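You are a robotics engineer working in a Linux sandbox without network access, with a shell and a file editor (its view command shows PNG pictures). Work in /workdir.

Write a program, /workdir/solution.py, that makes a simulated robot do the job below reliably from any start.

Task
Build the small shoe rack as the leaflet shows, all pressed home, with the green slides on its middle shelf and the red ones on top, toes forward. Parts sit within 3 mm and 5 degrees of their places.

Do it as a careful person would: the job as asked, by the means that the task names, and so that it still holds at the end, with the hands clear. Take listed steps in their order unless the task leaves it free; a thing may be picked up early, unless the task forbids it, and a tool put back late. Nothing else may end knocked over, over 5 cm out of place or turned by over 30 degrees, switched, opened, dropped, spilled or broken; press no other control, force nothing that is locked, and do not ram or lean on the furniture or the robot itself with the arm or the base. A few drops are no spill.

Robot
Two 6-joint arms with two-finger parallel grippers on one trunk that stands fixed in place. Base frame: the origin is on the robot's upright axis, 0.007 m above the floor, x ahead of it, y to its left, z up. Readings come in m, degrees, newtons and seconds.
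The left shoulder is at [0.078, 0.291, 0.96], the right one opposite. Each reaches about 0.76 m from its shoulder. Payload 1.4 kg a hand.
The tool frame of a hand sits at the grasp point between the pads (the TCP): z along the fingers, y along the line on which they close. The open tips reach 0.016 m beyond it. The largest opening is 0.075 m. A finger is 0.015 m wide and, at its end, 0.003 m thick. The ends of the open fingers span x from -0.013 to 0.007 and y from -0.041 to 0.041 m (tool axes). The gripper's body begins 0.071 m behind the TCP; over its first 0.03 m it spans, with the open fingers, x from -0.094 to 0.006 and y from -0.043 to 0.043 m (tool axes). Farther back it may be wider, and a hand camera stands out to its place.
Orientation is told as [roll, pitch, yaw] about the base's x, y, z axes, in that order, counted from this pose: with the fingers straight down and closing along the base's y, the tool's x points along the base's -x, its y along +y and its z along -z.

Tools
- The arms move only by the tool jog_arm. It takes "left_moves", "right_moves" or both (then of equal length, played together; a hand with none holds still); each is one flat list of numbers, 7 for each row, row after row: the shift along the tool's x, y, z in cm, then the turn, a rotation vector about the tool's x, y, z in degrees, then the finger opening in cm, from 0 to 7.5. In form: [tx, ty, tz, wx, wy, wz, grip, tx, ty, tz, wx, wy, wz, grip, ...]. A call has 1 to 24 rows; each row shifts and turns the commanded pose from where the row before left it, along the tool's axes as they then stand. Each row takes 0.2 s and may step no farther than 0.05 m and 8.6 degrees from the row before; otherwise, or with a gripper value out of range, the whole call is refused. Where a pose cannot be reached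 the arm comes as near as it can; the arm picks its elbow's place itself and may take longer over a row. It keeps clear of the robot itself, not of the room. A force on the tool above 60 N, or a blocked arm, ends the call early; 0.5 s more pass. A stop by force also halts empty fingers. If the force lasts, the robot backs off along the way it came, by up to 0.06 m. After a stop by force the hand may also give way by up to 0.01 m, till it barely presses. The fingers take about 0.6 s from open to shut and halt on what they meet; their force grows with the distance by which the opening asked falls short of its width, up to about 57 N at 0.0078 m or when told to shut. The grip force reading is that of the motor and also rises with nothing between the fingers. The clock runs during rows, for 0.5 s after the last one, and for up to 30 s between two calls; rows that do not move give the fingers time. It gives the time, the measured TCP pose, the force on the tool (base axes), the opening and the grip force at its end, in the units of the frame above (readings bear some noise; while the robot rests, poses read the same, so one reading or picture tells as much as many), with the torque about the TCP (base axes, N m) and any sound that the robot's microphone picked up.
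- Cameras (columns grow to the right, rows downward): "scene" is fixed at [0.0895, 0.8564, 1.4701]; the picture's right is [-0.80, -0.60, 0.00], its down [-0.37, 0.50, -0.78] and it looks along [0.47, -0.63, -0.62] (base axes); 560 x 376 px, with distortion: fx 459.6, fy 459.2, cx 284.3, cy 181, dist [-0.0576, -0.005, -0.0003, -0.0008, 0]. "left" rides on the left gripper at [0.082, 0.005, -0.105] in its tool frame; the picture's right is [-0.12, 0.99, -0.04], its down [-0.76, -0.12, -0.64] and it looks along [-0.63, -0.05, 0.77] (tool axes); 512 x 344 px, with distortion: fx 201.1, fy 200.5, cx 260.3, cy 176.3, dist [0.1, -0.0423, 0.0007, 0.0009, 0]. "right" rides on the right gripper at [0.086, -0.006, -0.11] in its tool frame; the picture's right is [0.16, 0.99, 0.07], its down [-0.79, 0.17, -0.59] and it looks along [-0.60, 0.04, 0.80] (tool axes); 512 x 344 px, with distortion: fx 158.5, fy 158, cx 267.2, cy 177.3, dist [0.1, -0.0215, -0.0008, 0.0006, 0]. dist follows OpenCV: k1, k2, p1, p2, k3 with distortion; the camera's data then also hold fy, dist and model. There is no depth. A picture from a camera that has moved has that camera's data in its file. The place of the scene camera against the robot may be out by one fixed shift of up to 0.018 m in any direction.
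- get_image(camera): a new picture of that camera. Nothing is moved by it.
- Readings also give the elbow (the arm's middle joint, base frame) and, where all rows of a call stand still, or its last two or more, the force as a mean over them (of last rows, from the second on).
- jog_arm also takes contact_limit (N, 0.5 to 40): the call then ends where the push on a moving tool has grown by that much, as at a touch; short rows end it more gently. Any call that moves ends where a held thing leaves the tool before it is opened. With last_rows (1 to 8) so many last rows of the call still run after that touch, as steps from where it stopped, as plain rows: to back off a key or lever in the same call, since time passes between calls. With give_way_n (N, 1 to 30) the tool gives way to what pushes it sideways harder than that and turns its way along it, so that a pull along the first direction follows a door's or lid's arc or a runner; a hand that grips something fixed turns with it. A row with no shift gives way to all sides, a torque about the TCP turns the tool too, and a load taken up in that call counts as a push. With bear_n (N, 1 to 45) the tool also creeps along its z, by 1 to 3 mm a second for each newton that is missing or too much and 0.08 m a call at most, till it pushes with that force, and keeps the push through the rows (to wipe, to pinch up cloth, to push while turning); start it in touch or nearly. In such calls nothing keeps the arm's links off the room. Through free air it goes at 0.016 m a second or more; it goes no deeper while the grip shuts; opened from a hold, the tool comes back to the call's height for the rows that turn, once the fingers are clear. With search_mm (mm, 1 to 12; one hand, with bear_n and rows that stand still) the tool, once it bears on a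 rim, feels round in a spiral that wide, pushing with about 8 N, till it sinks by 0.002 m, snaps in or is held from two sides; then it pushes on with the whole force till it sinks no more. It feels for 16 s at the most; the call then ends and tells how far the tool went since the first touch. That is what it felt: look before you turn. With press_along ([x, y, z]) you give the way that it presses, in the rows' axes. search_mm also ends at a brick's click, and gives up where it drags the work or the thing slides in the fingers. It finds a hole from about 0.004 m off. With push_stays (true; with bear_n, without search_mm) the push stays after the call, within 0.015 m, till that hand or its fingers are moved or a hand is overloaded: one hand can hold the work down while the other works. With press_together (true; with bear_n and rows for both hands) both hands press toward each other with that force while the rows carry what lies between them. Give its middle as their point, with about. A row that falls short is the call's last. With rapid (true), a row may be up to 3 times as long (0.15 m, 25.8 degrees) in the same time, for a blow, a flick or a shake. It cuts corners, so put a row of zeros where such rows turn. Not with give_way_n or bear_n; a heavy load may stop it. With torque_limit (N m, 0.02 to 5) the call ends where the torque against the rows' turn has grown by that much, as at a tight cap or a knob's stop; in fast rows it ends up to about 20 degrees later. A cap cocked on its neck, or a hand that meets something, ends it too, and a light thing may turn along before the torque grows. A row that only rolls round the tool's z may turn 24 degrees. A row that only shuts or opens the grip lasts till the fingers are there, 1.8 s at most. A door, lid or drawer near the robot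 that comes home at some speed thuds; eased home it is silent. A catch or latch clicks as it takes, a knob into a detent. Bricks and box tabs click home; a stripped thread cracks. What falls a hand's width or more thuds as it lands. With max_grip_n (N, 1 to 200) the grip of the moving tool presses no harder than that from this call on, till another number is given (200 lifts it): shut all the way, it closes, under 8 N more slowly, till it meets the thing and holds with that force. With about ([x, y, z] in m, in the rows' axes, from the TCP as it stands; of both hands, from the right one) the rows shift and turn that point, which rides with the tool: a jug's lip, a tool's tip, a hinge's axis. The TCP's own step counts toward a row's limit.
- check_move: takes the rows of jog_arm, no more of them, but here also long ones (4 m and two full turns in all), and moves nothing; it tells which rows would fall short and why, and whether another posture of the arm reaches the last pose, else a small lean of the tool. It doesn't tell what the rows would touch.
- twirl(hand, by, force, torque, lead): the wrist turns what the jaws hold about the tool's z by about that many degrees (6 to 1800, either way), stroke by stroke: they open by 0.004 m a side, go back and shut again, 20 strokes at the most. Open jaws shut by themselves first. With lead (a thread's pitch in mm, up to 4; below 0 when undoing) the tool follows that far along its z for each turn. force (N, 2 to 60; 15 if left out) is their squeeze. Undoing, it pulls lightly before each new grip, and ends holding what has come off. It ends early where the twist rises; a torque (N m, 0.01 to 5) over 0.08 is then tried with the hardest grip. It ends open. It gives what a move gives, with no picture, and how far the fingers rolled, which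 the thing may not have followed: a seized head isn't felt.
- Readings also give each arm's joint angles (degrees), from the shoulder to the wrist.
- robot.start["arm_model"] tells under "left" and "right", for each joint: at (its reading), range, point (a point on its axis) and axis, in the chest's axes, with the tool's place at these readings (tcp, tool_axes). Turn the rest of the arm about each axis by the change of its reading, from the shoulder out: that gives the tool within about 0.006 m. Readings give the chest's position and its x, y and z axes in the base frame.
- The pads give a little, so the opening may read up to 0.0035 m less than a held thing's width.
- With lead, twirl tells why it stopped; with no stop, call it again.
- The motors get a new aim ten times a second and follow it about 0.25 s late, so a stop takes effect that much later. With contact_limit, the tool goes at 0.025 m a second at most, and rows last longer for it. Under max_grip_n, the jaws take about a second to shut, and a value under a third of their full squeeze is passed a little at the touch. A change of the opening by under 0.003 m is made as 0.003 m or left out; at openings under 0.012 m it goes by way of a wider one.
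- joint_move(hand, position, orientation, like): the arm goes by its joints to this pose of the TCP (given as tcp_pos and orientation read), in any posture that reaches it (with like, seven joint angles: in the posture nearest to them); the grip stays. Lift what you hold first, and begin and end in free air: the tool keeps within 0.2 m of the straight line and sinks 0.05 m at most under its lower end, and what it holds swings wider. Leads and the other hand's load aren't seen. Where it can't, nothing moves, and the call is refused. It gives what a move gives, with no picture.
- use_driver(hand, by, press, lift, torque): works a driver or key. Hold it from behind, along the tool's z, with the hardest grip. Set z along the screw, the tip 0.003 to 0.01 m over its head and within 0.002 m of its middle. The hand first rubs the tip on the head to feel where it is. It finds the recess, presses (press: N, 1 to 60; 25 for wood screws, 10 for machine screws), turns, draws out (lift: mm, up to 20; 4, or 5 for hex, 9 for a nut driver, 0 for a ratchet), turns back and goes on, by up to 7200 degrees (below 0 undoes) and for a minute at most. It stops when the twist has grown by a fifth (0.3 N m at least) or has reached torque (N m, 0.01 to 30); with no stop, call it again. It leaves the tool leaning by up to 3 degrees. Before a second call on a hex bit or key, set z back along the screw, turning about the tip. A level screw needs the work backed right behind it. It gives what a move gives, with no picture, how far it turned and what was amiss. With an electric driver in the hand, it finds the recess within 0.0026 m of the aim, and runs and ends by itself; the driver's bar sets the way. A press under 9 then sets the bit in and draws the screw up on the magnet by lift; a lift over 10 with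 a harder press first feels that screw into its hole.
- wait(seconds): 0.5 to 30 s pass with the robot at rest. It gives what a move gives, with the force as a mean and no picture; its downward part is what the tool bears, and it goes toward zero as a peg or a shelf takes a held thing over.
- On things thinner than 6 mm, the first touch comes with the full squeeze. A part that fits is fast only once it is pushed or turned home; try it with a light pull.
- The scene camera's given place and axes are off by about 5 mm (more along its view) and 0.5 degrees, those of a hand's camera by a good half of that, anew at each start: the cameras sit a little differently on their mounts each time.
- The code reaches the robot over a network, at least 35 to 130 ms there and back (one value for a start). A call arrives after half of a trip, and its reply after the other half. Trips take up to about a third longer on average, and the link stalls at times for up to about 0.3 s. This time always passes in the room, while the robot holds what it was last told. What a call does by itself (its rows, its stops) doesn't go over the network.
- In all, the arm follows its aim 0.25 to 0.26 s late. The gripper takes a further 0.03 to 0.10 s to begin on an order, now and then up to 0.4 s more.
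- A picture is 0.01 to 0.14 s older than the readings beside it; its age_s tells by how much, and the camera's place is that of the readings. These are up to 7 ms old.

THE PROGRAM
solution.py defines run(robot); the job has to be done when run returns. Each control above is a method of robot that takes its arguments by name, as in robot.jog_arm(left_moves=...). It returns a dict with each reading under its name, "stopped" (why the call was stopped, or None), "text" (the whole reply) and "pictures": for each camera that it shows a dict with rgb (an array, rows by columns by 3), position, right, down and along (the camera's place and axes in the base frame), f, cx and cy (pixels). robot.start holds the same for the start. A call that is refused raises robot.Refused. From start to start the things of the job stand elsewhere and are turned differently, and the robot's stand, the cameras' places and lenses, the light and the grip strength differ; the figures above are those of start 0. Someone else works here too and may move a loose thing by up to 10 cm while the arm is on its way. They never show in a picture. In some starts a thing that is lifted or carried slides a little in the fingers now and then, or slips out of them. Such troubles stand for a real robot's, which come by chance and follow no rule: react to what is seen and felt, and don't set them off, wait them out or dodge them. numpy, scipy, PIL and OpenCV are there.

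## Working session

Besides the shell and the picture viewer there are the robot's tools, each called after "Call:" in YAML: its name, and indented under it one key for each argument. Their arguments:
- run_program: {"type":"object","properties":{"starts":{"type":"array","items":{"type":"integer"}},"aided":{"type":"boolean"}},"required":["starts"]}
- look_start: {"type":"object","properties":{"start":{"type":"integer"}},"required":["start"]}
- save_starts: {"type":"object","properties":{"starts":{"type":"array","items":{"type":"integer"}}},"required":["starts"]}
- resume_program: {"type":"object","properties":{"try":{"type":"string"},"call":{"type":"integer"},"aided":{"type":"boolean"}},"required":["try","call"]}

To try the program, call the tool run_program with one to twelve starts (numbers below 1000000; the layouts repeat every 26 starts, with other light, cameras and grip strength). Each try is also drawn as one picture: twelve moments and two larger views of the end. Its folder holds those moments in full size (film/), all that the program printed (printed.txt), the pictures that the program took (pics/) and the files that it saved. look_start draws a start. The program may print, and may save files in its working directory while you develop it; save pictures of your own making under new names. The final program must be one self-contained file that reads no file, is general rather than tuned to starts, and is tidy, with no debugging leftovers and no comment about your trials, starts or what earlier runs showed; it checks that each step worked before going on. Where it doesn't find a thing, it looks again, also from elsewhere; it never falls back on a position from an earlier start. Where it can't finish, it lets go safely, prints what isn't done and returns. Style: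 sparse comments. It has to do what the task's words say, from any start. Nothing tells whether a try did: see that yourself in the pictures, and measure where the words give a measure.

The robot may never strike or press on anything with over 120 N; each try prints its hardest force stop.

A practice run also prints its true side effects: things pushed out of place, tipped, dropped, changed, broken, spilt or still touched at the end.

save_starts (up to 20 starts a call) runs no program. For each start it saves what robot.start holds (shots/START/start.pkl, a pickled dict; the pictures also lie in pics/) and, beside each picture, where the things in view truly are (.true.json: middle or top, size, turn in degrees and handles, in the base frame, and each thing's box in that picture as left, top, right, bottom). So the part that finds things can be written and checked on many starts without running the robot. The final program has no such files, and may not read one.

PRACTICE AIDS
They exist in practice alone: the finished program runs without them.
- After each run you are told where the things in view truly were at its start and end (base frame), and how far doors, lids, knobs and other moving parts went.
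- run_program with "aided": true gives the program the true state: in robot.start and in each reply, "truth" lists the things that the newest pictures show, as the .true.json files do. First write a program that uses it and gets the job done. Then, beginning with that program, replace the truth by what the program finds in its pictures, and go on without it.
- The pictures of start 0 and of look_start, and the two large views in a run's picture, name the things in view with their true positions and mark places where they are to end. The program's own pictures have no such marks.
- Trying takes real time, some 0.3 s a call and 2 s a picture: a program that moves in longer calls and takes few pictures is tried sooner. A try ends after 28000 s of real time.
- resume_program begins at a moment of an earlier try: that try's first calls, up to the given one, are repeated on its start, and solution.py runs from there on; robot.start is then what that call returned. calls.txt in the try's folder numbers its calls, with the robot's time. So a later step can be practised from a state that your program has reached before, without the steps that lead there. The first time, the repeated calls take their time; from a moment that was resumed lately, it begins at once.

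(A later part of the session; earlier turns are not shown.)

```bash
cd /workdir && cat src/world.py
```

```text
# ---------------------------------------------------------------- where everything is

ROBOT_BOX = np.array([[-0.25, -0.425, 0.795], [0.165, 0.425, 0.865]])
CELL = 0.003
PLAN = np.dstack(np.mgrid[:260, :510, :1]) * CELL + [0.1, -0.75, 0]


def spread(mm, deg):
    """Standard deviations of a pose, from millimetres and degrees."""
    return np.r_[np.ones(3) * mm / 1000, np.radians(np.ones(3) * deg)]


class Thing:
    """Its parent is None (the room), a hand or another thing. T is None while its place is unknown."""

    def __init__(self, name, shape, colour=None):
        self.name, self.shape, self.colour = name, shape, colour
        self.parent, self.T, self.fit, self.done, self.girth = None, None, None, False, 0.0

    def placed(self):
        return self.T is not None and (not isinstance(self.parent, Thing) or self.parent.placed())

    def root(self):
        """The thing that this one moves with."""
        return self.parent.root() if isinstance(self.parent, Thing) and self.shape is not SLIDE else self


class World:
    """A Kalman filter over the things' poses and size, the work's height and the errors of arms and cameras."""

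    PLAY = np.array([0.12, 0.1, 0.12, 0.25, 0.3, 0.4, 0.0003, 0.0003, 0.0003])

    def __init__(self, start):
        self.rng = np.random.default_rng(0)
        self.x, self.P, self.at = np.zeros(0), np.zeros((0, 0)), {}
        self.shelves = [Thing("shelf", SHELF, "pale") for _ in range(3)]
        self.slides = [Thing(f"{c} slide", SLIDE, c) for c in ("green", "green", "red", "red")]
        self.tubes = [Thing("tube", TUBE) for _ in BLOCK_HOLES]
        self.block = Thing("tube block", BLOCK, "wood")
        self.things = self.shelves + [self.block] + self.slides + self.tubes
        self.add("size", [1.0], [0.05])
        self.add("floor", [0.75], [0.015])
        self.add("scene", 0, spread(11, 0.7))
        self.q, self.width, self.lens, self.mount = {}, {}, {}, {}
        for hand in SIDE:
            self.add((hand, "joints"), 0, [1.0, 1.0, 1.2, 2.2, 2.2, 3.0])
            self.add((hand, "sag"), [1.0, 1.0, 0.0], [1.0, 1.5, 4.0])
            self.add((hand, "base"), 0, [0.002] * 3)
            self.add((hand, "tool"), 0, spread(2, 1))
            self.add((hand, "mount"), 0, spread(2.5, 0.35))
            self.add((hand, "play"), 0, self.PLAY)
            self.lens[hand] = View(hand, start["pictures"][hand])
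            self.mount[hand] = inv(read_pose(start, hand)) @ self.lens[hand].T
        self.lens["scene"] = View("scene", start["pictures"]["scene"])
        for thing in self.things:
            self.add(thing, 0, np.zeros(6))
        for tube, hole in zip(self.tubes, BLOCK_HOLES):
            self.put(tube, self.block, shift(*hole), spread([0.6, 0.6, 0.4], 0.5))
        self.fences, self.ground = [(np.eye(4), ROBOT_BOX)], None
        self.read(start)

    # -- the filter

    def add(self, key, mean, sigma):
        self.at[key] = slice(len(self.x), len(self.x) + len(sigma))
        self.x, self.P = np.pad(self.x, (0, len(sigma))), np.pad(self.P, (0, len(sigma)))
        self.renew(key, sigma)
        self.x[self.at[key]] = mean

    def renew(self, key, sigma, kept=0.0):
        at, kept = self.at[key], kept * np.ones(len(sigma))
        self.x[at] *= kept
        self.P[at] *= kept[:, None]
        self.P[:, at] *= kept
        self.P[at, at] += np.diag(np.square(sigma) * (1 - kept ** 2))

    def get(self, key, X=None):
        return (self.x if X is None else X)[..., self.at[key]]

    def linear(self, value, x):
        values = value(x + 1e-6 * np.eye(len(x) + 1, len(x), -1))
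        return values[0], (values[1:] - values[0]).T / 1e-6

    def doubt(self, value):
        H = self.linear(value, self.x)[1]
        return H @ self.P @ H.T

    def fuse(self, value, info, pull=0.0):
        """Takes in a measurement of value(x), given as its information matrix and vector."""
        x = self.x
        for _ in range(2):
            seen, H = self.linear(value, x)
            PH = self.P @ H.T
            gain = PH @ inv(np.eye(len(H)) + info @ H @ PH)
            x = self.x + gain @ (pull - info @ (seen + H @ (self.x - x)))
        P = self.P - gain @ info @ PH.T
        self.x, self.P = x, (P + P.T) / 2

    def assume(self, residual, sigma):
        self.fuse(residual, np.diag(1 / np.square(sigma)))

    def read(self, reply):
        for hand in SIDE:
            q = inverse(hand, read_pose(reply, hand))[0]
            moved = np.abs(q - self.q.get(hand, q))
            backlash = (np.minimum(moved, 0.1) / self.PLAY[:6]) ** 2 / 2
            self.renew((hand, "play"), self.PLAY, np.exp(-np.r_[moved / 3 + backlash, [moved.max() / 20] * 3]))
            self.q[hand], self.width[hand] = q, reply[hand + "_width"]

    # -- poses, for the estimate or for a stack X of states

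    @property
    def size(self):
        return self.get("size")[0]

    @property
    def floor(self):
        return self.get("floor")[0]

    def hand(self, hand, X=None, q=None):
        q = self.q[hand] if q is None else q
        T, joints, axes = forward(hand, q)
        weight_at = (T[..., None, :3, 3] + 2 * joints[..., 4:5, :]) / 3
        levers = -np.cross(axes, weight_at - joints)[..., 1:4, 2]
        play = self.get((hand, "play"), X)
        q = q + self.get((hand, "joints"), X) + play[..., :6] + (self.get((hand, "sag"), X) * levers) @ np.eye(3, 6, 1)
        base = pose(np.eye(3), self.get((hand, "base"), X) + play[..., 6:])
        return base @ forward(hand, q)[0] @ twist(self.get((hand, "tool"), X))

    def joints_for(self, hand, goal):
        """Joint readings at which the hand truly has this pose, and the room that they leave."""
        q, room = inverse(hand, goal)
        for _ in range(2):
            q, room = inverse(hand, goal @ inv(self.hand(hand, q=q)) @ forward(hand, q)[0])
        return q, room

    def camera(self, camera, X=None, q=None):
        if camera == "scene":
            return self.lens[camera].T @ twist(self.get(camera, X))
        return self.hand(camera, X, q) @ self.on_hand(camera, X)

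    def on_hand(self, hand, X=None):
        return self.mount[hand] @ twist(self.get((hand, "mount"), X))

    def place(self, thing, X=None):
        if thing is None:
            return np.eye(4)
        if thing in SIDE:
            return self.hand(thing, X)
        return self.within(thing.parent, thing.T @ twist(self.get(thing, X)), X)

    def within(self, parent, T, X=None):
        """Pose in the room of a pose in a parent; in a thing it is given at the nominal size."""
        return self.place(parent, X) @ (scaled(T, self.get("size", X)) if isinstance(parent, Thing) else T)

    def relative(self, thing, parent, X=None):
        T = inv(self.place(parent, X)) @ self.place(thing, X)
        return scaled(T, 1 / self.get("size", X)) if isinstance(parent, Thing) else T

    def outline(self, thing):
        return apply(self.place(thing), thing.shape.points * self.size)

    def put(self, thing, parent, T, sigma):
        thing.parent, thing.T = parent, T
        self.renew(thing, sigma)

    def attach(self, thing, parent):
        T, at = self.relative(thing, parent), self.at[thing]
        F = np.eye(len(self.x))
        F[at] = self.linear(lambda X: untwist(inv(T) @ self.relative(thing, parent, X)), self.x)[1]
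        self.x[at], self.P = 0, F @ self.P @ F.T
        thing.parent, thing.T = parent, T

    def loosen(self, thing, sigma, frame=None):
        """The thing may have moved by so much, in the axes of frame and about its origin."""
        A = np.eye(4) if frame is None else inv(self.place(thing)) @ frame
        G = np.kron(np.eye(2), A[:3, :3])
        G[:3, 3:] = np.cross(A[:3, 3], A[:3, :3].T).T
        thing.T = thing.T @ twist(self.get(thing))
        self.x[self.at[thing]] = 0
        self.P[self.at[thing], self.at[thing]] += G * np.square(sigma) @ G.T

    def stir(self, thing, mm, deg):
        """The thing may have slid: any way in a hand, else along what it lies on."""
        if thing.parent in SIDE:
            self.loosen(thing, spread([mm, mm / 3, mm], [deg, 1.5 * deg, deg]), self.hand(thing.parent))
        else:
            self.loosen(thing, spread([mm, mm, mm / 10], [deg / 6, deg / 6, deg]), shift(*self.place(thing)[:3, 3]))

    def swings(self, thing):
        """Turns about the line between the pads by which a held thing may have swung down."""
        x, _, z = apply(thing.T, thing.shape.middle * self.size)
        down = -self.hand(thing.parent)[2, :3]
        most = wrap(np.degrees(np.arctan2(down[0], down[2]) - np.arctan2(x, z)))
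        return np.sign(most) * np.arange(30, min(abs(most), 90) + 10, 25)

    def rest(self, thing, lying, level):
        """The thing lies on the work as in this pose: level on the mat, or perhaps partly off it."""
        def residual(X):
            T = self.place(thing, X)
            return np.c_[T[:, 2, 3:] - self.get("floor", X) - lying[2, 3] * self.get("size", X), T[:, :2, :3] @ lying[2, :3]]
        self.assume(residual, (spread(0.4, 0.2) if level else spread(2.5, 1.2))[2:5])

    def vagueness(self, thing):
        """How far off a thing's place beside the first shelf may be."""
        return np.sqrt(np.trace(self.doubt(lambda X: self.relative(thing, self.shelves[0], X)[:, :3, 3])) / 3 + 1e-12)

    def known(self):
        return [thing for thing in self.things if thing.placed()]

    def snapshot(self, thing):
        return thing.parent, thing.T, self.x.copy(), self.P.copy()

    def restore(self, thing, snapshot):
        thing.parent, thing.T, self.x, self.P = *snapshot[:2], snapshot[2].copy(), snapshot[3].copy()

    def fallen(self):
        return [tube for tube in self.tubes if tube.parent is None]

    def held(self, hand):
        return next((thing for thing in self.known() if thing.parent == hand), None)

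    # -- what stands in the way

    def mark_out(self):
        """Notes where the work surely bears, and fences off what lies behind and beside the things."""
        self.ground = np.vstack([apply(self.place(thing), box_corners(*thing.shape.boxes[0])[::2] * self.size / 2)[:, :2]
                                 for thing in self.known() if thing.parent is None])
        frame = self.place(self.shelves[0]) @ self.facing(self.shelves[0])
        points = apply(inv(frame), np.vstack([self.outline(thing) for thing in self.known()]))
        right, back = points.max(0)[:2] + [0.12, 0.03]
        self.fences += [(frame, np.array([[-2, back, -1], [2, 2, 0.25]])), (frame, np.array([[right, -2, -1], [2, 2, 2]])),
                        (frame, np.array([[-2, back + 0.12, -1], [2, 2, 2]]))]

    def ground_spots(self, n):
        """Up to n spots where the work surely bears."""
        hull, spots = cv2.convexHull(np.float32(self.ground)), self.rng.uniform(self.ground.min(0), self.ground.max(0), (n, 2))
        return np.array([[*spot, self.floor] for spot in spots if cv2.pointPolygonTest(hull, tuple(spot), False) > 0])

    def facing(self, shelf):
        """The turn that makes a shelf's y point away from the robot."""
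        return pose(rz(0 if self.place(shelf)[0, 1] > 0 else 180))

    def boxes(self, skip=(), solid=True):
        """Frames and corners of the fences' and things' boxes. If solid, a fitted shelf fills the room under it."""
        pairs = list(self.fences)
        for thing in self.known():
            if thing not in skip:
                under = STOREY * (solid and thing.shape is SHELF and isinstance(thing.parent, Thing))
                pairs += zip(itertools.repeat(self.place(thing)), (thing.shape.boxes - [under * UP, 0 * UP]) * self.size)
        return inv(np.array([T for T, _ in pairs])), np.array([box for _, box in pairs])

    def top(self, P):
        """The height of the shelf, block or work under each point."""
        heights = np.full(P.shape[:-1], self.floor)
        for thing in filter(Thing.placed, self.shelves + [self.block]):
            corner = thing.shape.points.max(0) * self.size
            local = apply(inv(self.place(thing)), P)
            over = (np.abs(local[..., :2]) < corner[:2]).all(-1) & (local[..., 2] > corner[2])
            heights = np.maximum(heights, over * (P[..., 2] - local[..., 2] + corner[2]))
        return heights

    def borne(self, T):
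        """Whether there is something to lie on close under a pose."""
        return T[2, 3] - self.top(T[:3, 3] + ring(0.02, 0.01)).max() < 0.045

    def roofed(self, thing):
        """Whether part of a thing lies under a shelf, or nearly."""
        P = self.outline(thing) + ring(0.006, 0)[:, None]
        return (self.top(P + UP) > P[..., 2] + 0.05).any()

    def wedged(self, thing):
        """Whether a thing is a fallen tube that lies by the block, on the rack's side."""
        if thing not in self.fallen() or not thing.placed():
            return False
        P = apply(inv(self.place(self.block)), self.outline(thing))
        inward = P[:, 1].mean() * self.relative(self.shelves[0], self.block)[1, 3] > 0
        return inward and box_distance(P, BLOCK.boxes[0] * self.size).min() < 0.035

    def balls(self, hand, q=None, width=None):
        """Centres and radii of the balls of a hand and its arm."""
        q = self.q[hand] if q is None else q
        own = hand_balls(self.width[hand] if width is None else width, self.mount[hand][:3, 3])
        centres, radii = link_balls(*forward(hand, q)[1:])
        return np.concatenate([apply(self.hand(hand, q=q), own[:, :3]), centres], -2), np.r_[own[:, 3], radii]

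    def body_room(self, hand, q, skip):
        """Clearance of an arm and its hand, the fingers aside."""
        centres, radii = self.balls(hand, q)
        return clearance(centres[..., FINGER_BALLS:, :], radii[FINGER_BALLS:], *self.boxes(skip, False), self.floor)

    def screens(self, camera, skip=()):
        """The boxes and balls that can hide something from a camera."""
        frames, boxes = (a[len(self.fences):] for a in self.boxes(skip, False))
        balls = [self.balls(hand) for hand in SIDE if hand != camera]
        return (frames, boxes + [[-0.002, -0.002, 0], [0.002, 0.002, 0]],
                np.vstack([c for c, _ in balls]), np.concatenate([r for _, r in balls]) + 0.007)

    def obstacles(self, hand, skip=(), solid=True):
        return (*self.boxes(skip, solid), self.floor), self.balls(OTHER[hand])

    # -- looking

    def view(self, camera, picture):
        view = View(camera, picture)
        if camera != "scene":
            self.mask_hand(view)
        return view

    def mask_hand(self, view):
        view.cover([apply(inv(self.on_hand(view.camera)), piece) for piece in hand_pieces(self.width[view.camera])])

    def take(self, fit, seen, prior):
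        self.fuse(seen, inv(fit.spread) - inv(prior), np.linalg.solve(fit.spread, fit.shift))

    def see_fingers(self, view):
        hand, edges = view.camera, finger_edges(self.width[view.camera])
        T = inv(self.on_hand(hand))

        def seen(X):
            return untwist(inv(self.on_hand(hand, X) @ T))

        prior = self.doubt(seen)
        fit = Fit(view, -view.soft.max(2), T, prior, lambda _: edges, np.zeros(6))
        if fit.share > 0.6:
            self.take(fit, seen, prior)

    def match(self, view, thing):
        """The best fit of a thing near where it should be; None if too little of it can be seen."""
        def in_camera(X=None):
            return scaled(inv(self.camera(view.camera, X)) @ self.place(thing, X), 1 / self.get("size", X))

        def visible_edges(at):
            shown, whole = [], 0
            for n, (part, A, screens) in enumerate(parts):
                edges = part.shape.edges(inv(at @ A)[:3, 3], squash)
                edges = np.c_[apply(A, edges[:, :3]), edges[:, 3:9] @ np.kron(np.eye(2), A[:3, :3].T), edges[:, 9], [n] * len(edges)]
                whole += len(edges)
                edges = edges[view.shows(apply(at, edges[:, :3]))[1]]
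                shown.append(edges[~hidden(camera[:3, 3], apply(camera, apply(at, edges[:, :3]) * self.size), *screens)])
            edges = np.vstack(shown)
            edges = edges[(edge_frame(view, at, edges)[2] * edges[:, 6:9]).sum(1) * shape.inset > 0.55]
            return edges if len(edges) > min(0.3 * whole, 70 * len(parts) ** 0.6) else edges[:0]

        shape, T, camera = thing.shape, in_camera(), self.camera(view.camera)
        squash = self.width[thing.parent] / thing.girth if thing.parent in SIDE and shape is SLIDE else 1.0
        parts = [(part, self.relative(part, thing), self.screens(view.camera, [part]))
                 for part in self.things if part is thing or part.parent is thing is self.block]
        edges = visible_edges(T)
        if not len(edges):
            return None
        image = view.tinted(None if shape is BLOCK else thing.colour)

        def seen(X):
            return untwist(inv(T) @ in_camera(X))

        prior = self.doubt(seen) + np.diag(spread(0.01, 0.005) ** 2)
        J = np.c_[edges[:, 6:9], np.cross(edges[:, :3], edges[:, 6:9])]
        blur = np.sqrt(((J @ prior) * J).sum(1).mean()) / shape.inset
        starts = likely_shifts(view, image, T, prior, blur, edges, shape.inset, self.rng)
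        fits = [Fit(view, image, T, prior, visible_edges, start, thing.colour in VIVID) for start in starts]
        for fit in fits:
            for met in (fit.met[fit.edges[:, 10] == n] for n in range(len(parts)) if fit.count):
                fit.share = min(fit.share, 0.25 + (met.sum() + 8) / (len(met) + 8))
        fit = max(fits, key=lambda fit: fit.count * fit.share)
        bare = thing.parent is None and not any(other.parent is thing for other in self.things)
        if (shape is SHELF and bare or shape is BLOCK and blur > 2) and 0.55 < fit.share < 0.9:
            # Slots and tubes repeat, so a fit that is off by one of them meets many edges, too.
            rivals = [Fit(view, image, fit.pose @ shift(*way * step), prior, visible_edges, np.zeros(6))
                      for step in np.diag(SLOT_PITCH if shape is SHELF else HOLE_PITCH) for way in (1, -1)]
            fit.share *= not any(rival.share > fit.share + 0.05 and rival.count > 0.7 * fit.count for rival in rivals)
        fit.seen, fit.prior, fit.blur = seen, prior, blur
        return fit

    def locate(self, view, thing):
        """True if the thing was seen about where expected, False if not, None if that place can't be seen."""
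        fit = self.match(view, thing)
        if fit is None:
            return None
        if fit.share < (0.8 if fit.blur > 2 else 0.6) or fit.surprise > 6 or colour_share(view, thing, fit) < 0.5:
            return None if fit.unclear > 0.3 else False
        self.take(fit, fit.seen, fit.prior)
        thing.fit = fit
        return True

    def regauge(self, view, thing):
        """Tells whether a hand's camera missed a thing only because the arm is farther off than usual."""
        before, at = self.P.copy(), self.at[view.camera, "play"]
        self.P[at, at] += np.diag(4 * self.PLAY) ** 2
        fit = self.match(view, thing)
        if fit and fit.share > 0.8 and self.locate(view, thing):
            return True
        self.P = before
        return False

    def see_foot(self, views, tube):
        """Moves a held tube along its axis to where its even colour ends in the pictures; tells whether that was far."""
        T, shifts, score = self.place(tube), np.arange(-0.03, 0.03, 0.001), 0
        way = UP * np.sign(TUBE_LENGTH / 2 - (inv(T) @ self.hand(tube.parent))[2, 3])
        for view in views:
            camera = self.camera(view.camera)
            edges = TUBE.edges(apply(inv(T), camera[:3, 3]) / self.size)
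            P = apply(T, edges[np.argsort(edges[:, 6:9] @ way)[-5:], :3] * self.size + shifts[:, None, None] * way)
            uv, shown = view.shows(apply(inv(camera), P))
            shown = shown.all(1) & ~hidden(camera[:3, 3], P.mean(1), *self.screens(view.camera, [tube]))
            colour = sample(view.tinted(None), uv).mean(1)
            change = np.tanh(length(colour[4:] - colour[:-4]) / 50)
            before = np.r_[np.ones(5), np.maximum.accumulate(change)[:-5]]
            score = score + (change - 2 * np.maximum(before - 0.15, 0)) * (np.convolve(~shown, np.ones(11), "same") == 0)[2:-2]
        slip = shifts[2 + np.argmax(score - 0.3 * np.tanh(np.abs(shifts[2:-2]) / 0.006))]
        if abs(slip) > 0.0025:
            tube.T = tube.T @ shift(*slip * way)
        return abs(slip) > 0.0025

    def plan_scores(self, view, colour, points, weights, yaws):
        """For each yaw and each cell of a plan view at the points' height: how much the colour stands out at them."""
        uv, ok = view.shows(apply(inv(self.camera(view.camera)), PLAN + points[:, 2].mean() * UP))
        ok = np.float32(ok)
        plan = sample(view.tinted(colour), uv) * ok
        plan = np.tanh((plan - cv2.GaussianBlur(plan, (0, 0), 4) / (cv2.GaussianBlur(ok, (0, 0), 4) + 1e-6)) / 25) * ok
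        stencils = np.zeros((len(yaws), 131, 131), np.float32)
        for stencil, cells in zip(stencils, np.round(rz(yaws)[:, :2] @ points.T / CELL)):
            np.add.at(stencil, tuple(np.clip(np.int32(cells) + 65, 0, 130)), weights)
        return np.array([cv2.filter2D(plan, -1, stencil, borderType=cv2.BORDER_CONSTANT) for stencil in stencils])

    def candidates(self, view, thing, lying):
        """Poses, turned from `lying` about the upright, at which the thing's outline shows, and the dark mouths of the block's tubes."""
        edges = thing.shape.edges(apply(inv(lying), 9 * UP))
        yaws = np.arange(0, 360, 15) if thing.shape is SLIDE else np.arange(0, 180, 4)
        pairs = apply(lying, astride(edges, thing.shape.inset) * self.size)
        scores = self.plan_scores(view, thing.colour, pairs, np.repeat([1, -1], len(edges)) / len(edges), yaws)
        if thing is self.block:
            scores += self.plan_scores(view, "pale", apply(lying, (BLOCK_HOLES + TUBE_LENGTH * UP) * self.size), -0.06, yaws)
        best, turn, found = np.max(scores, 0), np.argmax(scores, 0), []
        for _ in range(16 if thing is self.block else 4):
            i, j = np.unravel_index(best.argmax(), best.shape)
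            found.append(pose(rz(yaws[turn[i, j]]), PLAN[i, j]) @ lying)
            cv2.circle(best, (int(j), int(i)), 14, -9, -1)
        return found

    def search(self, view, thing, ways):
        """Looks for a thing all over a picture. A way is how it may lie: its turn and height over the work."""
        before, best = self.snapshot(thing), None
        slide, was = thing.shape is SLIDE, yaw_of(self.place(thing)) if thing.placed() else 0
        for lying in ways:
            metric = shift(z=self.floor) @ scaled(lying, self.size)
            askew = slide or lying[2, 3] > SHELF_HEIGHT
            for T, turn in itertools.product(self.candidates(view, thing, metric), (0, 180)):
                if not (self.borne(T) if slide else -90 <= wrap(yaw_of(T) + turn - was) < 90):
                    continue
                self.put(thing, None, pose(rz(turn) @ T[:3, :3], T[:3, 3]), spread([30 if thing is self.block else 9, 9, 9], 9 if askew else 3))
                if self.ground is None or not askew:
                    self.rest(thing, lying, self.ground is None and thing.shape is not SHELF)
                fit = None if self.overlaps(thing) else self.match(view, thing)
                if fit and fit.share > 0.8 and colour_share(view, thing, fit) > 0.7:
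                    self.loosen(thing, spread([100, 100, 0], [0, 0, 45]), shift(*T[:3, 3]))
                    self.take(fit, fit.seen, fit.prior)
                    merit = fit.count * fit.share ** 4
                    if not self.overlaps(thing) and not self.doubles(view, thing) and (best is None or merit > best[0]):
                        best, thing.fit = (merit, self.snapshot(thing)), fit
                self.restore(thing, before)
        if best:
            self.restore(thing, best[1])
        return bool(best)

    def overlaps(self, thing):
        core = apply(self.place(thing), (thing.shape.points + thing.shape.middle) / 2 * self.size)
        frames, boxes = self.boxes([other for other in self.things if thing in (other, other.parent, other.root())], False)
        inside = apply(frames, core)
        return ((inside > boxes[:, :1]) & (inside < boxes[:, 1:])).all(2).any(0).mean() > 0.15

    def doubles(self, view, thing):
        """Whether another thing of its kind lies on the same line of sight, so that the picture may just show that one."""
        eye = self.camera(view.camera)[:3, 3]
        rays = {other: self.outline(other).mean(0) - eye for other in self.known() if other.shape is thing.shape}
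        return sum(length(np.cross(ray, unit(rays[thing]))) < 0.85 * thing.shape.boxes[0, 1, 1] for ray in rays.values()) > 1


def colour_of(view, thing, fit):
    """Red over green and blue over green, as logarithms, just inside the edges."""
    uv = view.project(apply(fit.pose, fit.edges[:, :3] - thing.shape.inset * fit.edges[:, 6:9]))[0]
    logs = np.log(sample(view.soft, uv) + 5)
    return logs[:, ::2] - logs[:, 1:2]


def colour_share(view, thing, fit):
    red, blue = colour_of(view, thing, fit).T
    test = {"green": (red < -0.2) & (blue < -0.15), "red": red > 0.5, "wood": (red - blue > 0.1) | (fit.edges[:, 10] > 0)}
    return np.mean(test.get(thing.colour, True))


def hidden(eye, P, frames, boxes, centres, radii):
    """Whether boxes or balls lie between eye (one, or one for each point) and the points P."""
    eye = np.atleast_2d(eye)
    a = apply(frames, eye)
    step = apply(frames, P) - a + 1e-12
    t0, t1 = (boxes[:, :1] - a) / step, (boxes[:, 1:] - a) / step
    near, far = np.minimum(t0, t1).max(2), np.maximum(t0, t1).min(2)
    ray = unit(P - eye)
    ahead = centres @ ray.T - (eye * ray).sum(1)
    t = np.clip(ahead, 0, length(P - eye))
    grazed = length(centres[:, None] - eye) ** 2 + t * (t - 2 * ahead) < radii[:, None] ** 2
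    return ((near < far) & (near < 1) & (far > 0)).any(0) | grazed.any(0)


def box_distance(P, box):
    d = np.abs(P - box.mean(0)) - (box[1] - box[0]) / 2
    return length(np.maximum(d, 0)) + np.minimum(d.max(-1), 0)


def clearance(P, radii, frames, boxes, floor):
    """Least distance of each set of balls (P, radii) from boxes and from the work's top, up to about 0.05 m."""
    flat = np.float32(P.reshape(-1, 3))
    room = np.minimum(flat[:, 2] - floor, 0.1)
    for T, box in zip(np.float32(frames), np.float32(boxes)):
        local = T[:3, :3] @ flat.T + T[:3, 3:]
        near = np.flatnonzero(((local > box[0, :, None] - 0.1) & (local < box[1, :, None] + 0.1)).all(0))
        room[near] = np.minimum(room[near], box_distance(local[:, near].T, box))
    return (room.reshape(P.shape[:-1]) - radii).min(-1)


def self_distance(P, radii, upper_arm):
    """Least distance of each set of balls from the arms' bases and from an upper arm."""
    start, way = upper_arm[..., :1, :], upper_arm[..., -1:, :] - upper_arm[..., :1, :]
    t = np.clip(((P - start) * way).sum(-1) / (way * way).sum(-1), 0, 1)
    from_base = np.maximum(np.abs(P) - arm_base("left"), [-1, -1, 0])
    return (np.minimum(length(P - start - t[..., None] * way) - 0.042, length(from_base) - 0.067) - radii).min(-1)


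def ball_distance(P, radii, centres, other_radii):
    P, centres = np.float32(P), np.float32(centres)
    square = (P * P).sum(-1)[..., None] - 2 * P @ centres.T + (centres * centres).sum(1)
    return ((np.sqrt(np.abs(square)) - np.float32(other_radii)).min(-1) - radii).min(-1)
```

```bash
cd /workdir && cat lg.sh; grep -n -E "TROUBLE|STEP|step|hunt|pick" runs/064_start36/log.txt | head -80
```

```text
# lg.sh run from to [v]
if [ -z "$4" ]; then F="  view"; else F=XXXX; fi
awk -v a=$2 -v b=$3 '{t=substr($0,2,5)+0} t>=a && t<=b' runs/$1/log.txt | grep -v "CHECKPOINT\|$F" | grep -v "view [0-9]* [a-z]* *$" | cut -c1-150
12:[   29 #17] STEP 0 a tube on the blue shelf
45:[   77 #57] STEP 1 a tube on the blue shelf
78:[  128 #99] STEP 2 a tube on the blue shelf
88:[  147 #112] TROUBLE test drop tube 71 mm
89:[  150 #114] TROUBLE .
111:[  189 #146] > hunt tube11 
112:[  189 #146] hunt 0.7809948539053289 [0.3772 0.1212 0.7695] 88.97961459255312
117:[  218 #152] hunt 0.6925983165274138 [0.3767 0.1228 0.7694] 90.09224230410008
121:[  235 #155] TROUBLE the tube has moved
142:[  273 #185] > hunt tube11 
143:[  273 #185] hunt 0.773646674101546 [0.3718 0.1199 0.7688] 89.7244504898376
148:[  302 #191] hunt 0.6834355338292463 [0.3716 0.1181 0.7705] 89.07984282980394
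154:[  323 #197] TROUBLE the tube has moved
175:[  361 #227] > hunt tube11 
176:[  361 #227] hunt 0.7660540039748264 [0.3716 0.119  0.7704] 89.43976405843512
181:[  389 #233] hunt 0.7546183118530416 [0.3712 0.1185 0.7704] 89.51626750299347
185:[  408 #236] TROUBLE the tube has moved
206:[  446 #266] > hunt tube11 
207:[  446 #266] hunt 0.7884859363623027 [0.3708 0.1186 0.7698] 89.70008987339034
212:[  474 #272] hunt 0.7323358623733573 [0.3696 0.1196 0.7704] 89.16102230941038
218:[  495 #278] TROUBLE the tube has moved
239:[  533 #308] > hunt tube11 
240:[  533 #308] hunt 0.7768870796034238 [0.3706 0.1185 0.7711] 89.00248762942502
245:[  561 #314] hunt 0.8060471135376887 [0.3701 0.1183 0.7714] 89.61741474988861
252:[  585 #321] TROUBLE a move ended early: stopped in row 8 (left hand): the force on the tool passed its limit at 66 N (the readings are from after the stop); the commanded pose is now the measured one
273:[  625 #353] > hunt tube11 
274:[  625 #353] hunt 0.77341825733284 [0.3693 0.1185 0.7701] 88.7760010795959
279:[  654 #359] hunt 0.7805700364314914 [0.3689 0.1197 0.7705] 89.13049038215847
283:[  673 #362] TROUBLE the tube has moved
304:[  711 #392] > hunt tube11 
305:[  711 #392] hunt 0.7868720870593664 [0.3683 0.1183 0.7702] 89.58257936251593
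310:[  741 #398] hunt 0.7903503483811785 [0.3685 0.1186 0.7696] 89.38026907211777
316:    checkpoint(job, n); log('STEP', n, name); job.attempt(f, *a)
319:    step(*arguments)
```

```bash
cd /workdir && cat src/eyes.py src/hunt.py
```

```text
# ---------------------------------------------------------------- finding things

# Places to look round from (for the left hand, mirrored for the right): x, y, z, heading, tilt.
LOOKOUTS = [(0.36, 0.37, 1.05, -8, 24), (0.40, 0.17, 1.08, -28, 32), (0.33, 0.20, 1.03, 25, 12), (0.50, 0.30, 1.03, -60, 38),
            (0.24, 0.42, 1.02, 0, 2), (0.54, 0.36, 1.05, 10, 36)]


def lookout(hand, n):
    x, y, z, heading, tilt = LOOKOUTS[n]
    return pose(tool_axes(SIDE[hand] * heading, tilt), (x, SIDE[hand] * y, z))


def lying(thing):
    """How a thing lies on the work."""
    if thing.shape is TUBE:
        return pose(ry(90), (-TUBE_LENGTH / 2, 0, TUBE_RADIUS))
    return shift(z=SHELF_HEIGHT if thing.shape is SHELF else 0.0)


class Eyes:
    def __init__(self, robot, world, arms):
        self.robot, self.world, self.arms = robot, world, arms
        self.gauged, self.missed, self.first_views = {"scene"}, set(), []

    def view(self, camera):
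        return self.world.view(camera, self.robot.get_image(camera=camera)["pictures"][camera])

    def tour(self):
        """Pictures of all cameras, with the free hands at one lookout after another."""
        world, arms = self.world, self.arms
        for n in range(len(LOOKOUTS)):
            for hand in SIDE:
                q = world.joints_for(hand, lookout(hand, n))[0]
                outmost = max((SIDE[hand] * world.place(thing)[1, 3] for thing in world.known()), default=1)
                risky = n > 2 and world.ground is None and LOOKOUTS[n][1] > outmost + 0.08  # a wall may stand beyond the things
                if not risky and not world.held(hand) and arms.room(hand, q, world.obstacles(hand), OPEN) > 0.04:
                    arms.opening[hand] = OPEN
                    with contextlib.suppress(Trouble):
                        arms.travel(hand, lookout(hand, n))
            yield [self.view(camera) for camera in ("scene", *SIDE)]

    def survey(self):
        """Finds all things and, from the shelves' patterns, the errors of arms and cameras."""
        world = self.world
        colours = {camera: {} for camera in world.lens}

        def scan(view):
            self.first_views.append((view, world.q.get(view.camera)))
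            for shelf in set(world.shelves) & self.scan(view):
                colours[view.camera][shelf] = np.median(colour_of(view, shelf, shelf.fit), 0)

        for hand in SIDE:
            world.see_fingers(world.lens[hand])
            world.mask_hand(world.lens[hand])
        scan(world.lens["scene"])
        for n, views in enumerate(itertools.chain(self.tour(), self.tour())):
            for view in views:
                scan(view)
            compared = [seen for seen in colours.values() if len(seen) == 3]
            if n >= 2 and compared and len(world.known()) == len(world.things) and all(colours[hand] for hand in SIDE):
                break
        else:
            missing = {thing.name for thing in world.things if not thing.placed()}
            raise Trouble("not found: " + (", ".join(missing) or "a clear view of the shelves"))
        tone = {shelf: sum(seen[shelf] for seen in compared) for shelf in world.shelves}
        blue = min(tone, key=lambda shelf: tone[shelf] @ [1, -1])
        world.shelves = [blue] + sorted(set(tone) - {blue}, key=lambda shelf: tone[shelf] @ [1, 0.5])
        for shelf, colour in zip(world.shelves, ("blue", "cream", "pink")):
            shelf.name, shelf.colour = colour + " shelf", colour
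        world.rest(blue, lying(blue), True)
        world.mark_out()

    def review(self):
        """Looks round till every thing has been seen again, where it was or elsewhere."""
        world, seen, sure, sightings = self.world, set(), set(), []
        loose = {thing for thing in world.things if not thing.done and thing.parent not in (*SIDE, world.block)}
        for thing in world.known():
            if thing.root() is thing:
                world.stir(thing, 3, 2)
        for views in self.tour():
            for view in views:
                shown = self.scan(view, sure | {thing.root() for thing in sure})
                seen |= shown
                sure |= {thing for thing in shown if world.vagueness(thing) < 0.003}
                sightings.append(Sighting(world, view, world.camera(view.camera)))
            if sure >= loose:
                break
        self.missed = loose - seen
        for slide in (slide for slide in world.slides if slide.placed() and slide.parent is None):
            T = world.place(slide)
            top = world.top(T[:3, 3] + 0.01 * UP)
            if abs(T[2, 3] - top) < 0.006 and tilt_of(T) < 7:
                world.rest(slide, shift(z=(top - world.floor) / world.size), False)
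        for tube in world.fallen():
            self.hunt(tube, sightings)

    def hunt(self, tube, sightings):
        """Takes a closer look at where a fallen tube seems to lie, till that place stands the test."""
        world, middle = self.world, np.zeros(3)
        old = [Sighting(world, view, world.camera(view.camera, q=q)) for view, q in self.first_views]
        for _ in range(5):
            tube.T = None
            T, merit = TubeHunt(world, old, sightings).best()
            spots = apply(T, np.outer([0, 0.5, 1], TUBE_LENGTH * world.size * UP))
            log("hunt", merit, spots[1], tilt_of(T))
            if merit < 0.15:
                return
            world.put(tube, None, T, spread(0.5, 0.5))
            world.loosen(tube, spread([2, 2, 4], 2), pose(T[:3, :3], spots[1]))
            if length(spots[1] - middle) < 0.02:
                return
            middle = spots[1]
            shelf = min(filter(Thing.placed, world.shelves), key=lambda shelf: length(world.place(shelf)[:3, 3] - middle))
            for hand in (hand for hand in SIDE if not world.held(hand)):
                with contextlib.suppress(Trouble):
                    self.watch(hand, [shelf, tube], spots)
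                    view = self.view(hand)
                    world.locate(view, shelf)
                    sightings += 2 * [Sighting(world, view, world.camera(hand))]
                    self.arms.park(hand)

    def scan(self, view, sure=()):
        """The things that a picture shows; those that aren't where they were are looked for all over it."""
        world, seen = self.world, set()
        fits = {shelf: shelf.placed() and world.match(view, shelf) for shelf in world.shelves}
        for shelf in sorted((s for s in fits if fits[s]), key=lambda s: -fits[s].count * fits[s].share ** 4):
            if world.locate(view, shelf):
                seen.add(shelf)
                self.gauged.add(view.camera)
        if view.camera not in self.gauged and any(shelf.placed() for shelf in world.shelves):
            return seen
        for thing in world.things:
            if thing in seen or thing.shape is TUBE and (thing.done or thing.parent in (None, world.block)):
                continue
            found = world.locate(view, thing) if thing.placed() else False
            gone = found is False or not found and thing in self.missed
            if gone and thing.parent not in SIDE and not thing.done and thing not in sure:
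                found = thing.shape is not TUBE and world.search(view, thing, self.ways(thing))
            if found:
                seen.add(thing)
        return seen

    def ways(self, thing):
        """How a thing may lie. Once the job has begun, a slide may have fallen on a shelf, or a shelf on something else."""
        world, heights = self.world, {0.0}
        if thing.shape is SLIDE and world.ground is not None:
            heights |= {SHELF_HEIGHT + n * STOREY * shelf.done for n, shelf in enumerate(world.shelves)}
        if thing in world.shelves[1:] and world.ground is not None:
            heights |= {0.015, 0.03}
        return [shift(z=height) @ lying(thing) for height in sorted(heights)]

    def look(self, cameras, things, wary=False):
        """Takes new pictures and returns the things that they show. If wary, what is held is expected to have slipped."""
        world, seen, denied, sound = self.world, set(), set(), set()
        views = [self.view(camera) for camera in cameras]
        for thing in world.known():
            if thing.root() is thing:
                world.stir(thing, 0.3, 0.3 if thing.parent in SIDE else 0.15)
        anchors = [shelf for shelf in world.shelves if shelf.parent not in SIDE]
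        slipping = [thing for thing in things if wary and thing.parent in SIDE]
        for group in (anchors, [thing for thing in things if thing not in anchors + slipping]):
            for view, thing in itertools.product(views, group):
                found = world.locate(view, thing) if thing.placed() else None
                if found:
                    seen |= {thing, thing.root()}
                    sound.add(view)
                elif found is False:
                    denied.add((view, thing))
            for view, thing in list(denied):
                if view not in sound and view.camera in SIDE and thing in seen and world.regauge(view, thing):
                    denied.remove((view, thing))
                    sound.add(view)
        for thing in things:
            doubted = thing in slipping or any((view, thing) in denied for view in views)
            if doubted and (thing.root() not in seen or thing.parent in SIDE or thing.shape is SLIDE):
                if self.follow(thing, sorted(views, key=lambda view: (view, thing) not in denied)):
                    seen |= {thing, thing.root()}
            if thing in slipping and thing in seen and thing.shape is TUBE and world.see_foot(views, thing):
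                self.follow(thing, views)
        return seen

    def follow(self, thing, views):
        """Looks ever farther round a thing's place, and keeps the place on which the pictures agree best."""
        world, root, held = self.world, thing.root(), thing.parent in SIDE
        before = world.snapshot(root)
        best = 0, before
        trials = [(0, 0, 0), (3, 2, 0), (8, 8, 0)]
        if held:
            trials = [(2, 2.5, 0), (6, 8, 0), (10, 20, 0)] + [(6, 8, swing) for swing in world.swings(thing) if thing.shape is not SHELF]
        for n, (mm, deg, swing) in enumerate(trials):
            root.T = pose(ry(swing)) @ root.T
            world.stir(root, mm, deg)
            fits = [world.locate(view, thing) and thing.fit for view in views]
            merit = 0.85 ** min(n, 3) * sum(0.5 if fit is None else fit and fit.share ** 4 for fit in fits)
            if any(fit and fit.share > 0.8 * bool(swing) for fit in fits) and merit > best[0]:
                best = merit, world.snapshot(root)
            world.restore(root, before)
            if False not in fits and all(fit.share > 0.8 * held for fit in fits if fit):
                break
        world.restore(root, best[1])
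        return best[0] > 0

    def confirm(self, cameras, things):
        seen = self.look(cameras, things, True)
        for thing in things:
            if thing.root() not in seen:
                raise Trouble(f"the {thing.name} isn't seen where it should be")

    def sight(self, camera, poses, thing, focus):
        """Information on a thing's pose about the focus that a camera would get from each of the poses."""
        world, lens = self.world, self.world.lens[camera]
        P = apply(world.place(thing), thing.shape.marks * world.size)
        ray = P - poses[:, None, :3, 3]
        eyes = np.repeat(poses[:, :3, 3], len(P), 0)
        shown = lens.shows(apply(inv(poses), P))[1]
        shown &= ~hidden(eyes, eyes + ray.reshape(-1, 3), *world.screens(camera, [thing])).reshape(shown.shape)
        weight = shown * (lens.f[0] / np.maximum(length(ray), 0.15) / 0.2) ** 2 / len(P)
        if thing.shape is SHELF:
            weight *= np.clip(-3 * unit(ray)[..., 2] - 0.5, 0.02, 1) ** 2
        weight *= np.clip(5 * shown.mean(1, keepdims=True) - 1.5, 0, 1)
        across = np.eye(3) - unit(ray)[..., None] * unit(ray)[..., None, :]
        J = point_motion(P - focus)
        return np.einsum("pia,np,npij,pjb->nab", J, weight, across, J, optimize=True)

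    def insight(self, camera, poses, things, focus):
        """The same for how two things stand to each other; what a thing is fitted to tells about it, too."""
        doubt = 0
        for thing in things:
            info = np.diag(spread(30, 3) ** -2) + self.sight(camera, poses, thing, focus)
            if thing.root() is not thing:
                info += 0.3 * self.sight(camera, poses, thing.root(), focus)
            doubt = doubt + inv(info)
        return inv(doubt)

    def vantage(self, hand, things, spots):
        """A pose from which this hand's camera best helps the others to see how two things meet at the spots."""
        world, focus, n = self.world, spots.mean(0), 4000
        heading, tilt, roll, far = world.rng.uniform([-150, 15, -70, 0.13], [150, 100, 70, 0.45], (n, 4)).T
        axes = tool_axes(heading, tilt) @ rz(roll + 90)
        cameras = pose(axes @ rot(world.rng.normal([0.1, 0, 0], [0.25, 0.35, 0], (n, 3))), focus - far[:, None] * axes[..., 2])
        poses = cameras @ inv(world.on_hand(hand))
        q, room = world.joints_for(hand, poses)
        keep = np.flatnonzero(room > 8)
        keep = keep[self.arms.room(hand, q[keep], world.obstacles(hand), OPEN) > 0.035][:300]
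        if not len(keep):
            return None
        info = self.insight(hand, cameras[keep], things, focus)
        for camera in world.lens:
            info += 0.3 * self.insight(camera, world.camera(camera)[None], things, focus)
        J = point_motion(spots - focus) * [[1], [1], [0.5]]
        error = np.sqrt(np.einsum("pia,nab,pib->n", J, inv(info), J) / len(spots))
        return poses[keep[np.argmin(error * (1 + length(q[keep] - world.q[hand]) / 600))]]

    def watch(self, hand, things, spots):
        vantage = self.vantage(hand, things, spots)
        if vantage is not None:
            self.arms.opening[hand] = OPEN
            self.arms.travel(hand, vantage)


class Sighting:
    """A picture made ready to look for a tube in. Its colours are red over green, blue over green and brightness, less the mat's."""

    TONE, TONE_RANGE, NOT_MAT = np.float32([[0.25, -0.05, 0.3], [0.55, 0.9, 1.2], [18, -5, 13]])
    ACROSS = np.float32([-1.4, -0.6, 0, 0.6, 1.4])[:, None, None, None]

    def __init__(self, world, view, camera):
        self.view, self.eye, self.T = copy.copy(view), camera[:3, 3], np.float32(inv(camera))
        self.view.cover([apply(self.T, world.outline(tube)) for tube in world.tubes if tube.parent], 1)
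        self.radius = np.float32(TUBE_RADIUS * world.size)
        self.screens = world.screens(view.camera, world.fallen())
        mat = world.ground_spots(400)
        uv, shown = view.shows(apply(self.T, mat))
        shown &= ~hidden(self.eye, mat, *self.screens)
        self.image = np.log(view.soft + 10) @ np.float32([[3, 0, 0], [-3, -3, 1], [0, 3, 0]])
        self.image -= np.median(sample(self.image, uv[shown | ~shown.any()]), 0)

    def signs(self, P, careful):
        """For rows of points along tubes, the outer two beyond the ends: how plainly an even bar shows there, if they are in view."""
        C = apply(self.T, P)
        uv, shown = self.view.shows(C)
        aside = self.view.project(C + unit(np.cross(C[:, :1], C[:, -1:])) * self.radius)[0] - uv
        colour = sample(self.image, uv + self.ACROSS * aside)
        body = colour[:, :, 1:-1]
        sides = np.sqrt(np.tanh(length(body[[1, 3]] - body[[0, 4]]) / 0.25).prod(0))
        uneven = np.square(np.diff(body[1:4], axis=2, append=body[1:4, :, -3:-2])).sum((0, 3)) / 0.3 ** 2
        unlike = length((body[2] - self.TONE) / self.TONE_RANGE) ** 4 + np.exp(np.minimum(3 - body[2] @ self.NOT_MAT, 9))
        tips = np.tanh(length(colour[2][:, [0, -1]] - body[2][:, [0, -1]]) / 0.25)
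        if careful:
            shown &= ~hidden(self.eye, P.reshape(-1, 3), *self.screens).reshape(shown.shape)
        weight = shown * (0.4 if self.view.camera == "scene" else 1.0)
        return weight * np.c_[tips[:, 0], sides / (1 + uneven + unlike), tips[:, 1]], weight


class TubeHunt:
    """Finds a fallen tube: a bar that new pictures show and old ones don't. A guess is the tube's two ends."""

    ALONG = np.r_[-0.07, np.linspace(0.06, 0.94, 8), 1.07][:, None]

    def __init__(self, world, old, new):
        self.world, self.old, self.new, self.long = world, old, new, TUBE_LENGTH * world.size

    def points(self, ends):
        return np.float32(ends[:, :1] + self.ALONG * (ends[:, 1:] - ends[:, :1]))

    def merit(self, sightings, ends, careful):
        P = self.points(ends.reshape(-1, 2, 3))
        total, count = sum(np.array(sighting.signs(P, careful)) for sighting in sightings)
        signs = (total + np.r_[0.7, [0.1] * 8, 0.7]) / (count + 1.5)
        return (signs[:, 1:-1].mean(1) * (0.2 + np.sqrt(signs[:, 0] * signs[:, -1]))).reshape(ends.shape[:-2])

    def guesses(self, n=12000):
        """Tubes strewn round block and rack, lying or standing on what is under them, and one in each hole of the block."""
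        world, rng = self.world, self.world.rng
        middles = rng.normal((world.place(world.block) + world.place(world.shelves[0]))[:3, 3] / 2, [0.12, 0.16, 0], (n, 3))
        middles[:, 2] += rng.choice([0.06, 0.2], n)
        ways, arms = rz(rng.uniform(0, 180, n))[..., 0], np.linspace(0.04, 0.5, 7) * self.long
        near, far = (world.top(middles[:, None] + side * arms[:, None] * ways[:, None]) for side in (-1, 1))
        slopes = (far[:, None] - near[..., None]) / (arms + arms[:, None])
        heights = (near[..., None] + slopes * arms[:, None]).reshape(n, -1)
        middles[:, 2] = heights.max(1) + TUBE_RADIUS
        ways[:, 2] = slopes.reshape(n, -1)[np.arange(n), heights.argmax(1)]
        feet = np.vstack([middles[::6] - TUBE_RADIUS * UP, apply(world.place(world.block), BLOCK_HOLES * world.size)])
        ends = np.vstack([self.spanning(middles[:, None], ways[:, None]), np.stack([feet, feet + self.long * UP], 1)])
        return ends[self.possible(ends)]

    def possible(self, ends):
        """Whether guesses are borne, keep out of things and fences, and aren't just the rim of a shelf."""
        world, P = self.world, self.points(ends)[:, 1:-1]
        air = P[..., 2] - world.top(P + 0.04 * UP)
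        fit = np.where(np.ptp(ends[..., 2], axis=1) > 0.02, air.min(1) < 0.03, np.maximum(air[:, :5].min(1), air[:, 3:].min(1)) < 0.018)
        fit &= (clearance(P[:, 2:-2], 0.003, *world.boxes((), False), 0) > 0) & (clearance(P, 0.01, *world.boxes(world.things), 0) > 0)
        for shelf in filter(Thing.placed, world.shelves):
            local = apply(inv(world.place(shelf)), P[:, 1:-1])
            fit &= np.hypot((np.abs(local[..., :2]) - SHELF_HALF * world.size).max(-1) + 0.004, local[..., 2]).max(1) > 0.015
        return fit

    def spanning(self, middles, ways):
        return middles + unit(ways) * [[-self.long / 2], [self.long / 2]]

    def round_about(self, ends, step, n):
        rng, ends = self.world.rng, ends[:, None]
        way = unit(np.diff(ends, axis=2))
        moves = rng.normal(size=(len(ends), n, 2, 3)) + rng.normal(0, 3, (len(ends), n, 1, 1)) * way
        tries = np.concatenate([ends, ends + step * moves * (1 - way ** 2 * UP)], 1)
        return self.spanning(tries.mean(2, keepdims=True), np.diff(tries, axis=2))

    def staleness(self, ends, step, n):
        """How much of a guess's merit the old pictures have, too; that doesn't speak against a tube in the block."""
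        outside = box_distance(apply(inv(self.world.place(self.world.block)), ends), BLOCK.boxes[0] * self.world.size).min(1) > 0
        leaning = np.abs(ends[:, 0, 2] - ends[:, 1, 2]) < 0.95 * self.long
        return 0.7 * (outside | leaning) * self.merit(self.old, self.round_about(ends, step, n), False).max(1)

    def best(self):
        """The likeliest pose and its merit."""
        batches = [self.guesses() for _ in range(12)]
        ends = np.vstack([batch[np.argsort(-self.merit(self.new, batch, False))[:100]] for batch in batches])
        merits = self.merit(self.new, ends, True) - self.staleness(ends, 0.001, 5)
        for keep, step in ((120, 0.004), (60, 0.003), (30, 0.002), (12, 0.001)):
            tries = self.round_about(ends[np.argsort(-merits)[:keep]], step, 60)
            merits = self.merit(self.new, tries, keep <= 30)
            ends = tries[np.arange(keep), merits.argmax(1)]
            merits = merits.max(1) * self.possible(ends) - self.staleness(ends, 0.002, 60)
        foot, top = ends[merits.argmax()]
        x, y, z = unit(top - foot)
        return pose(rz(np.degrees(np.arctan2(y, x))) @ ry(np.degrees(np.arctan2(np.hypot(x, y), z))), foot), merits.max()
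```

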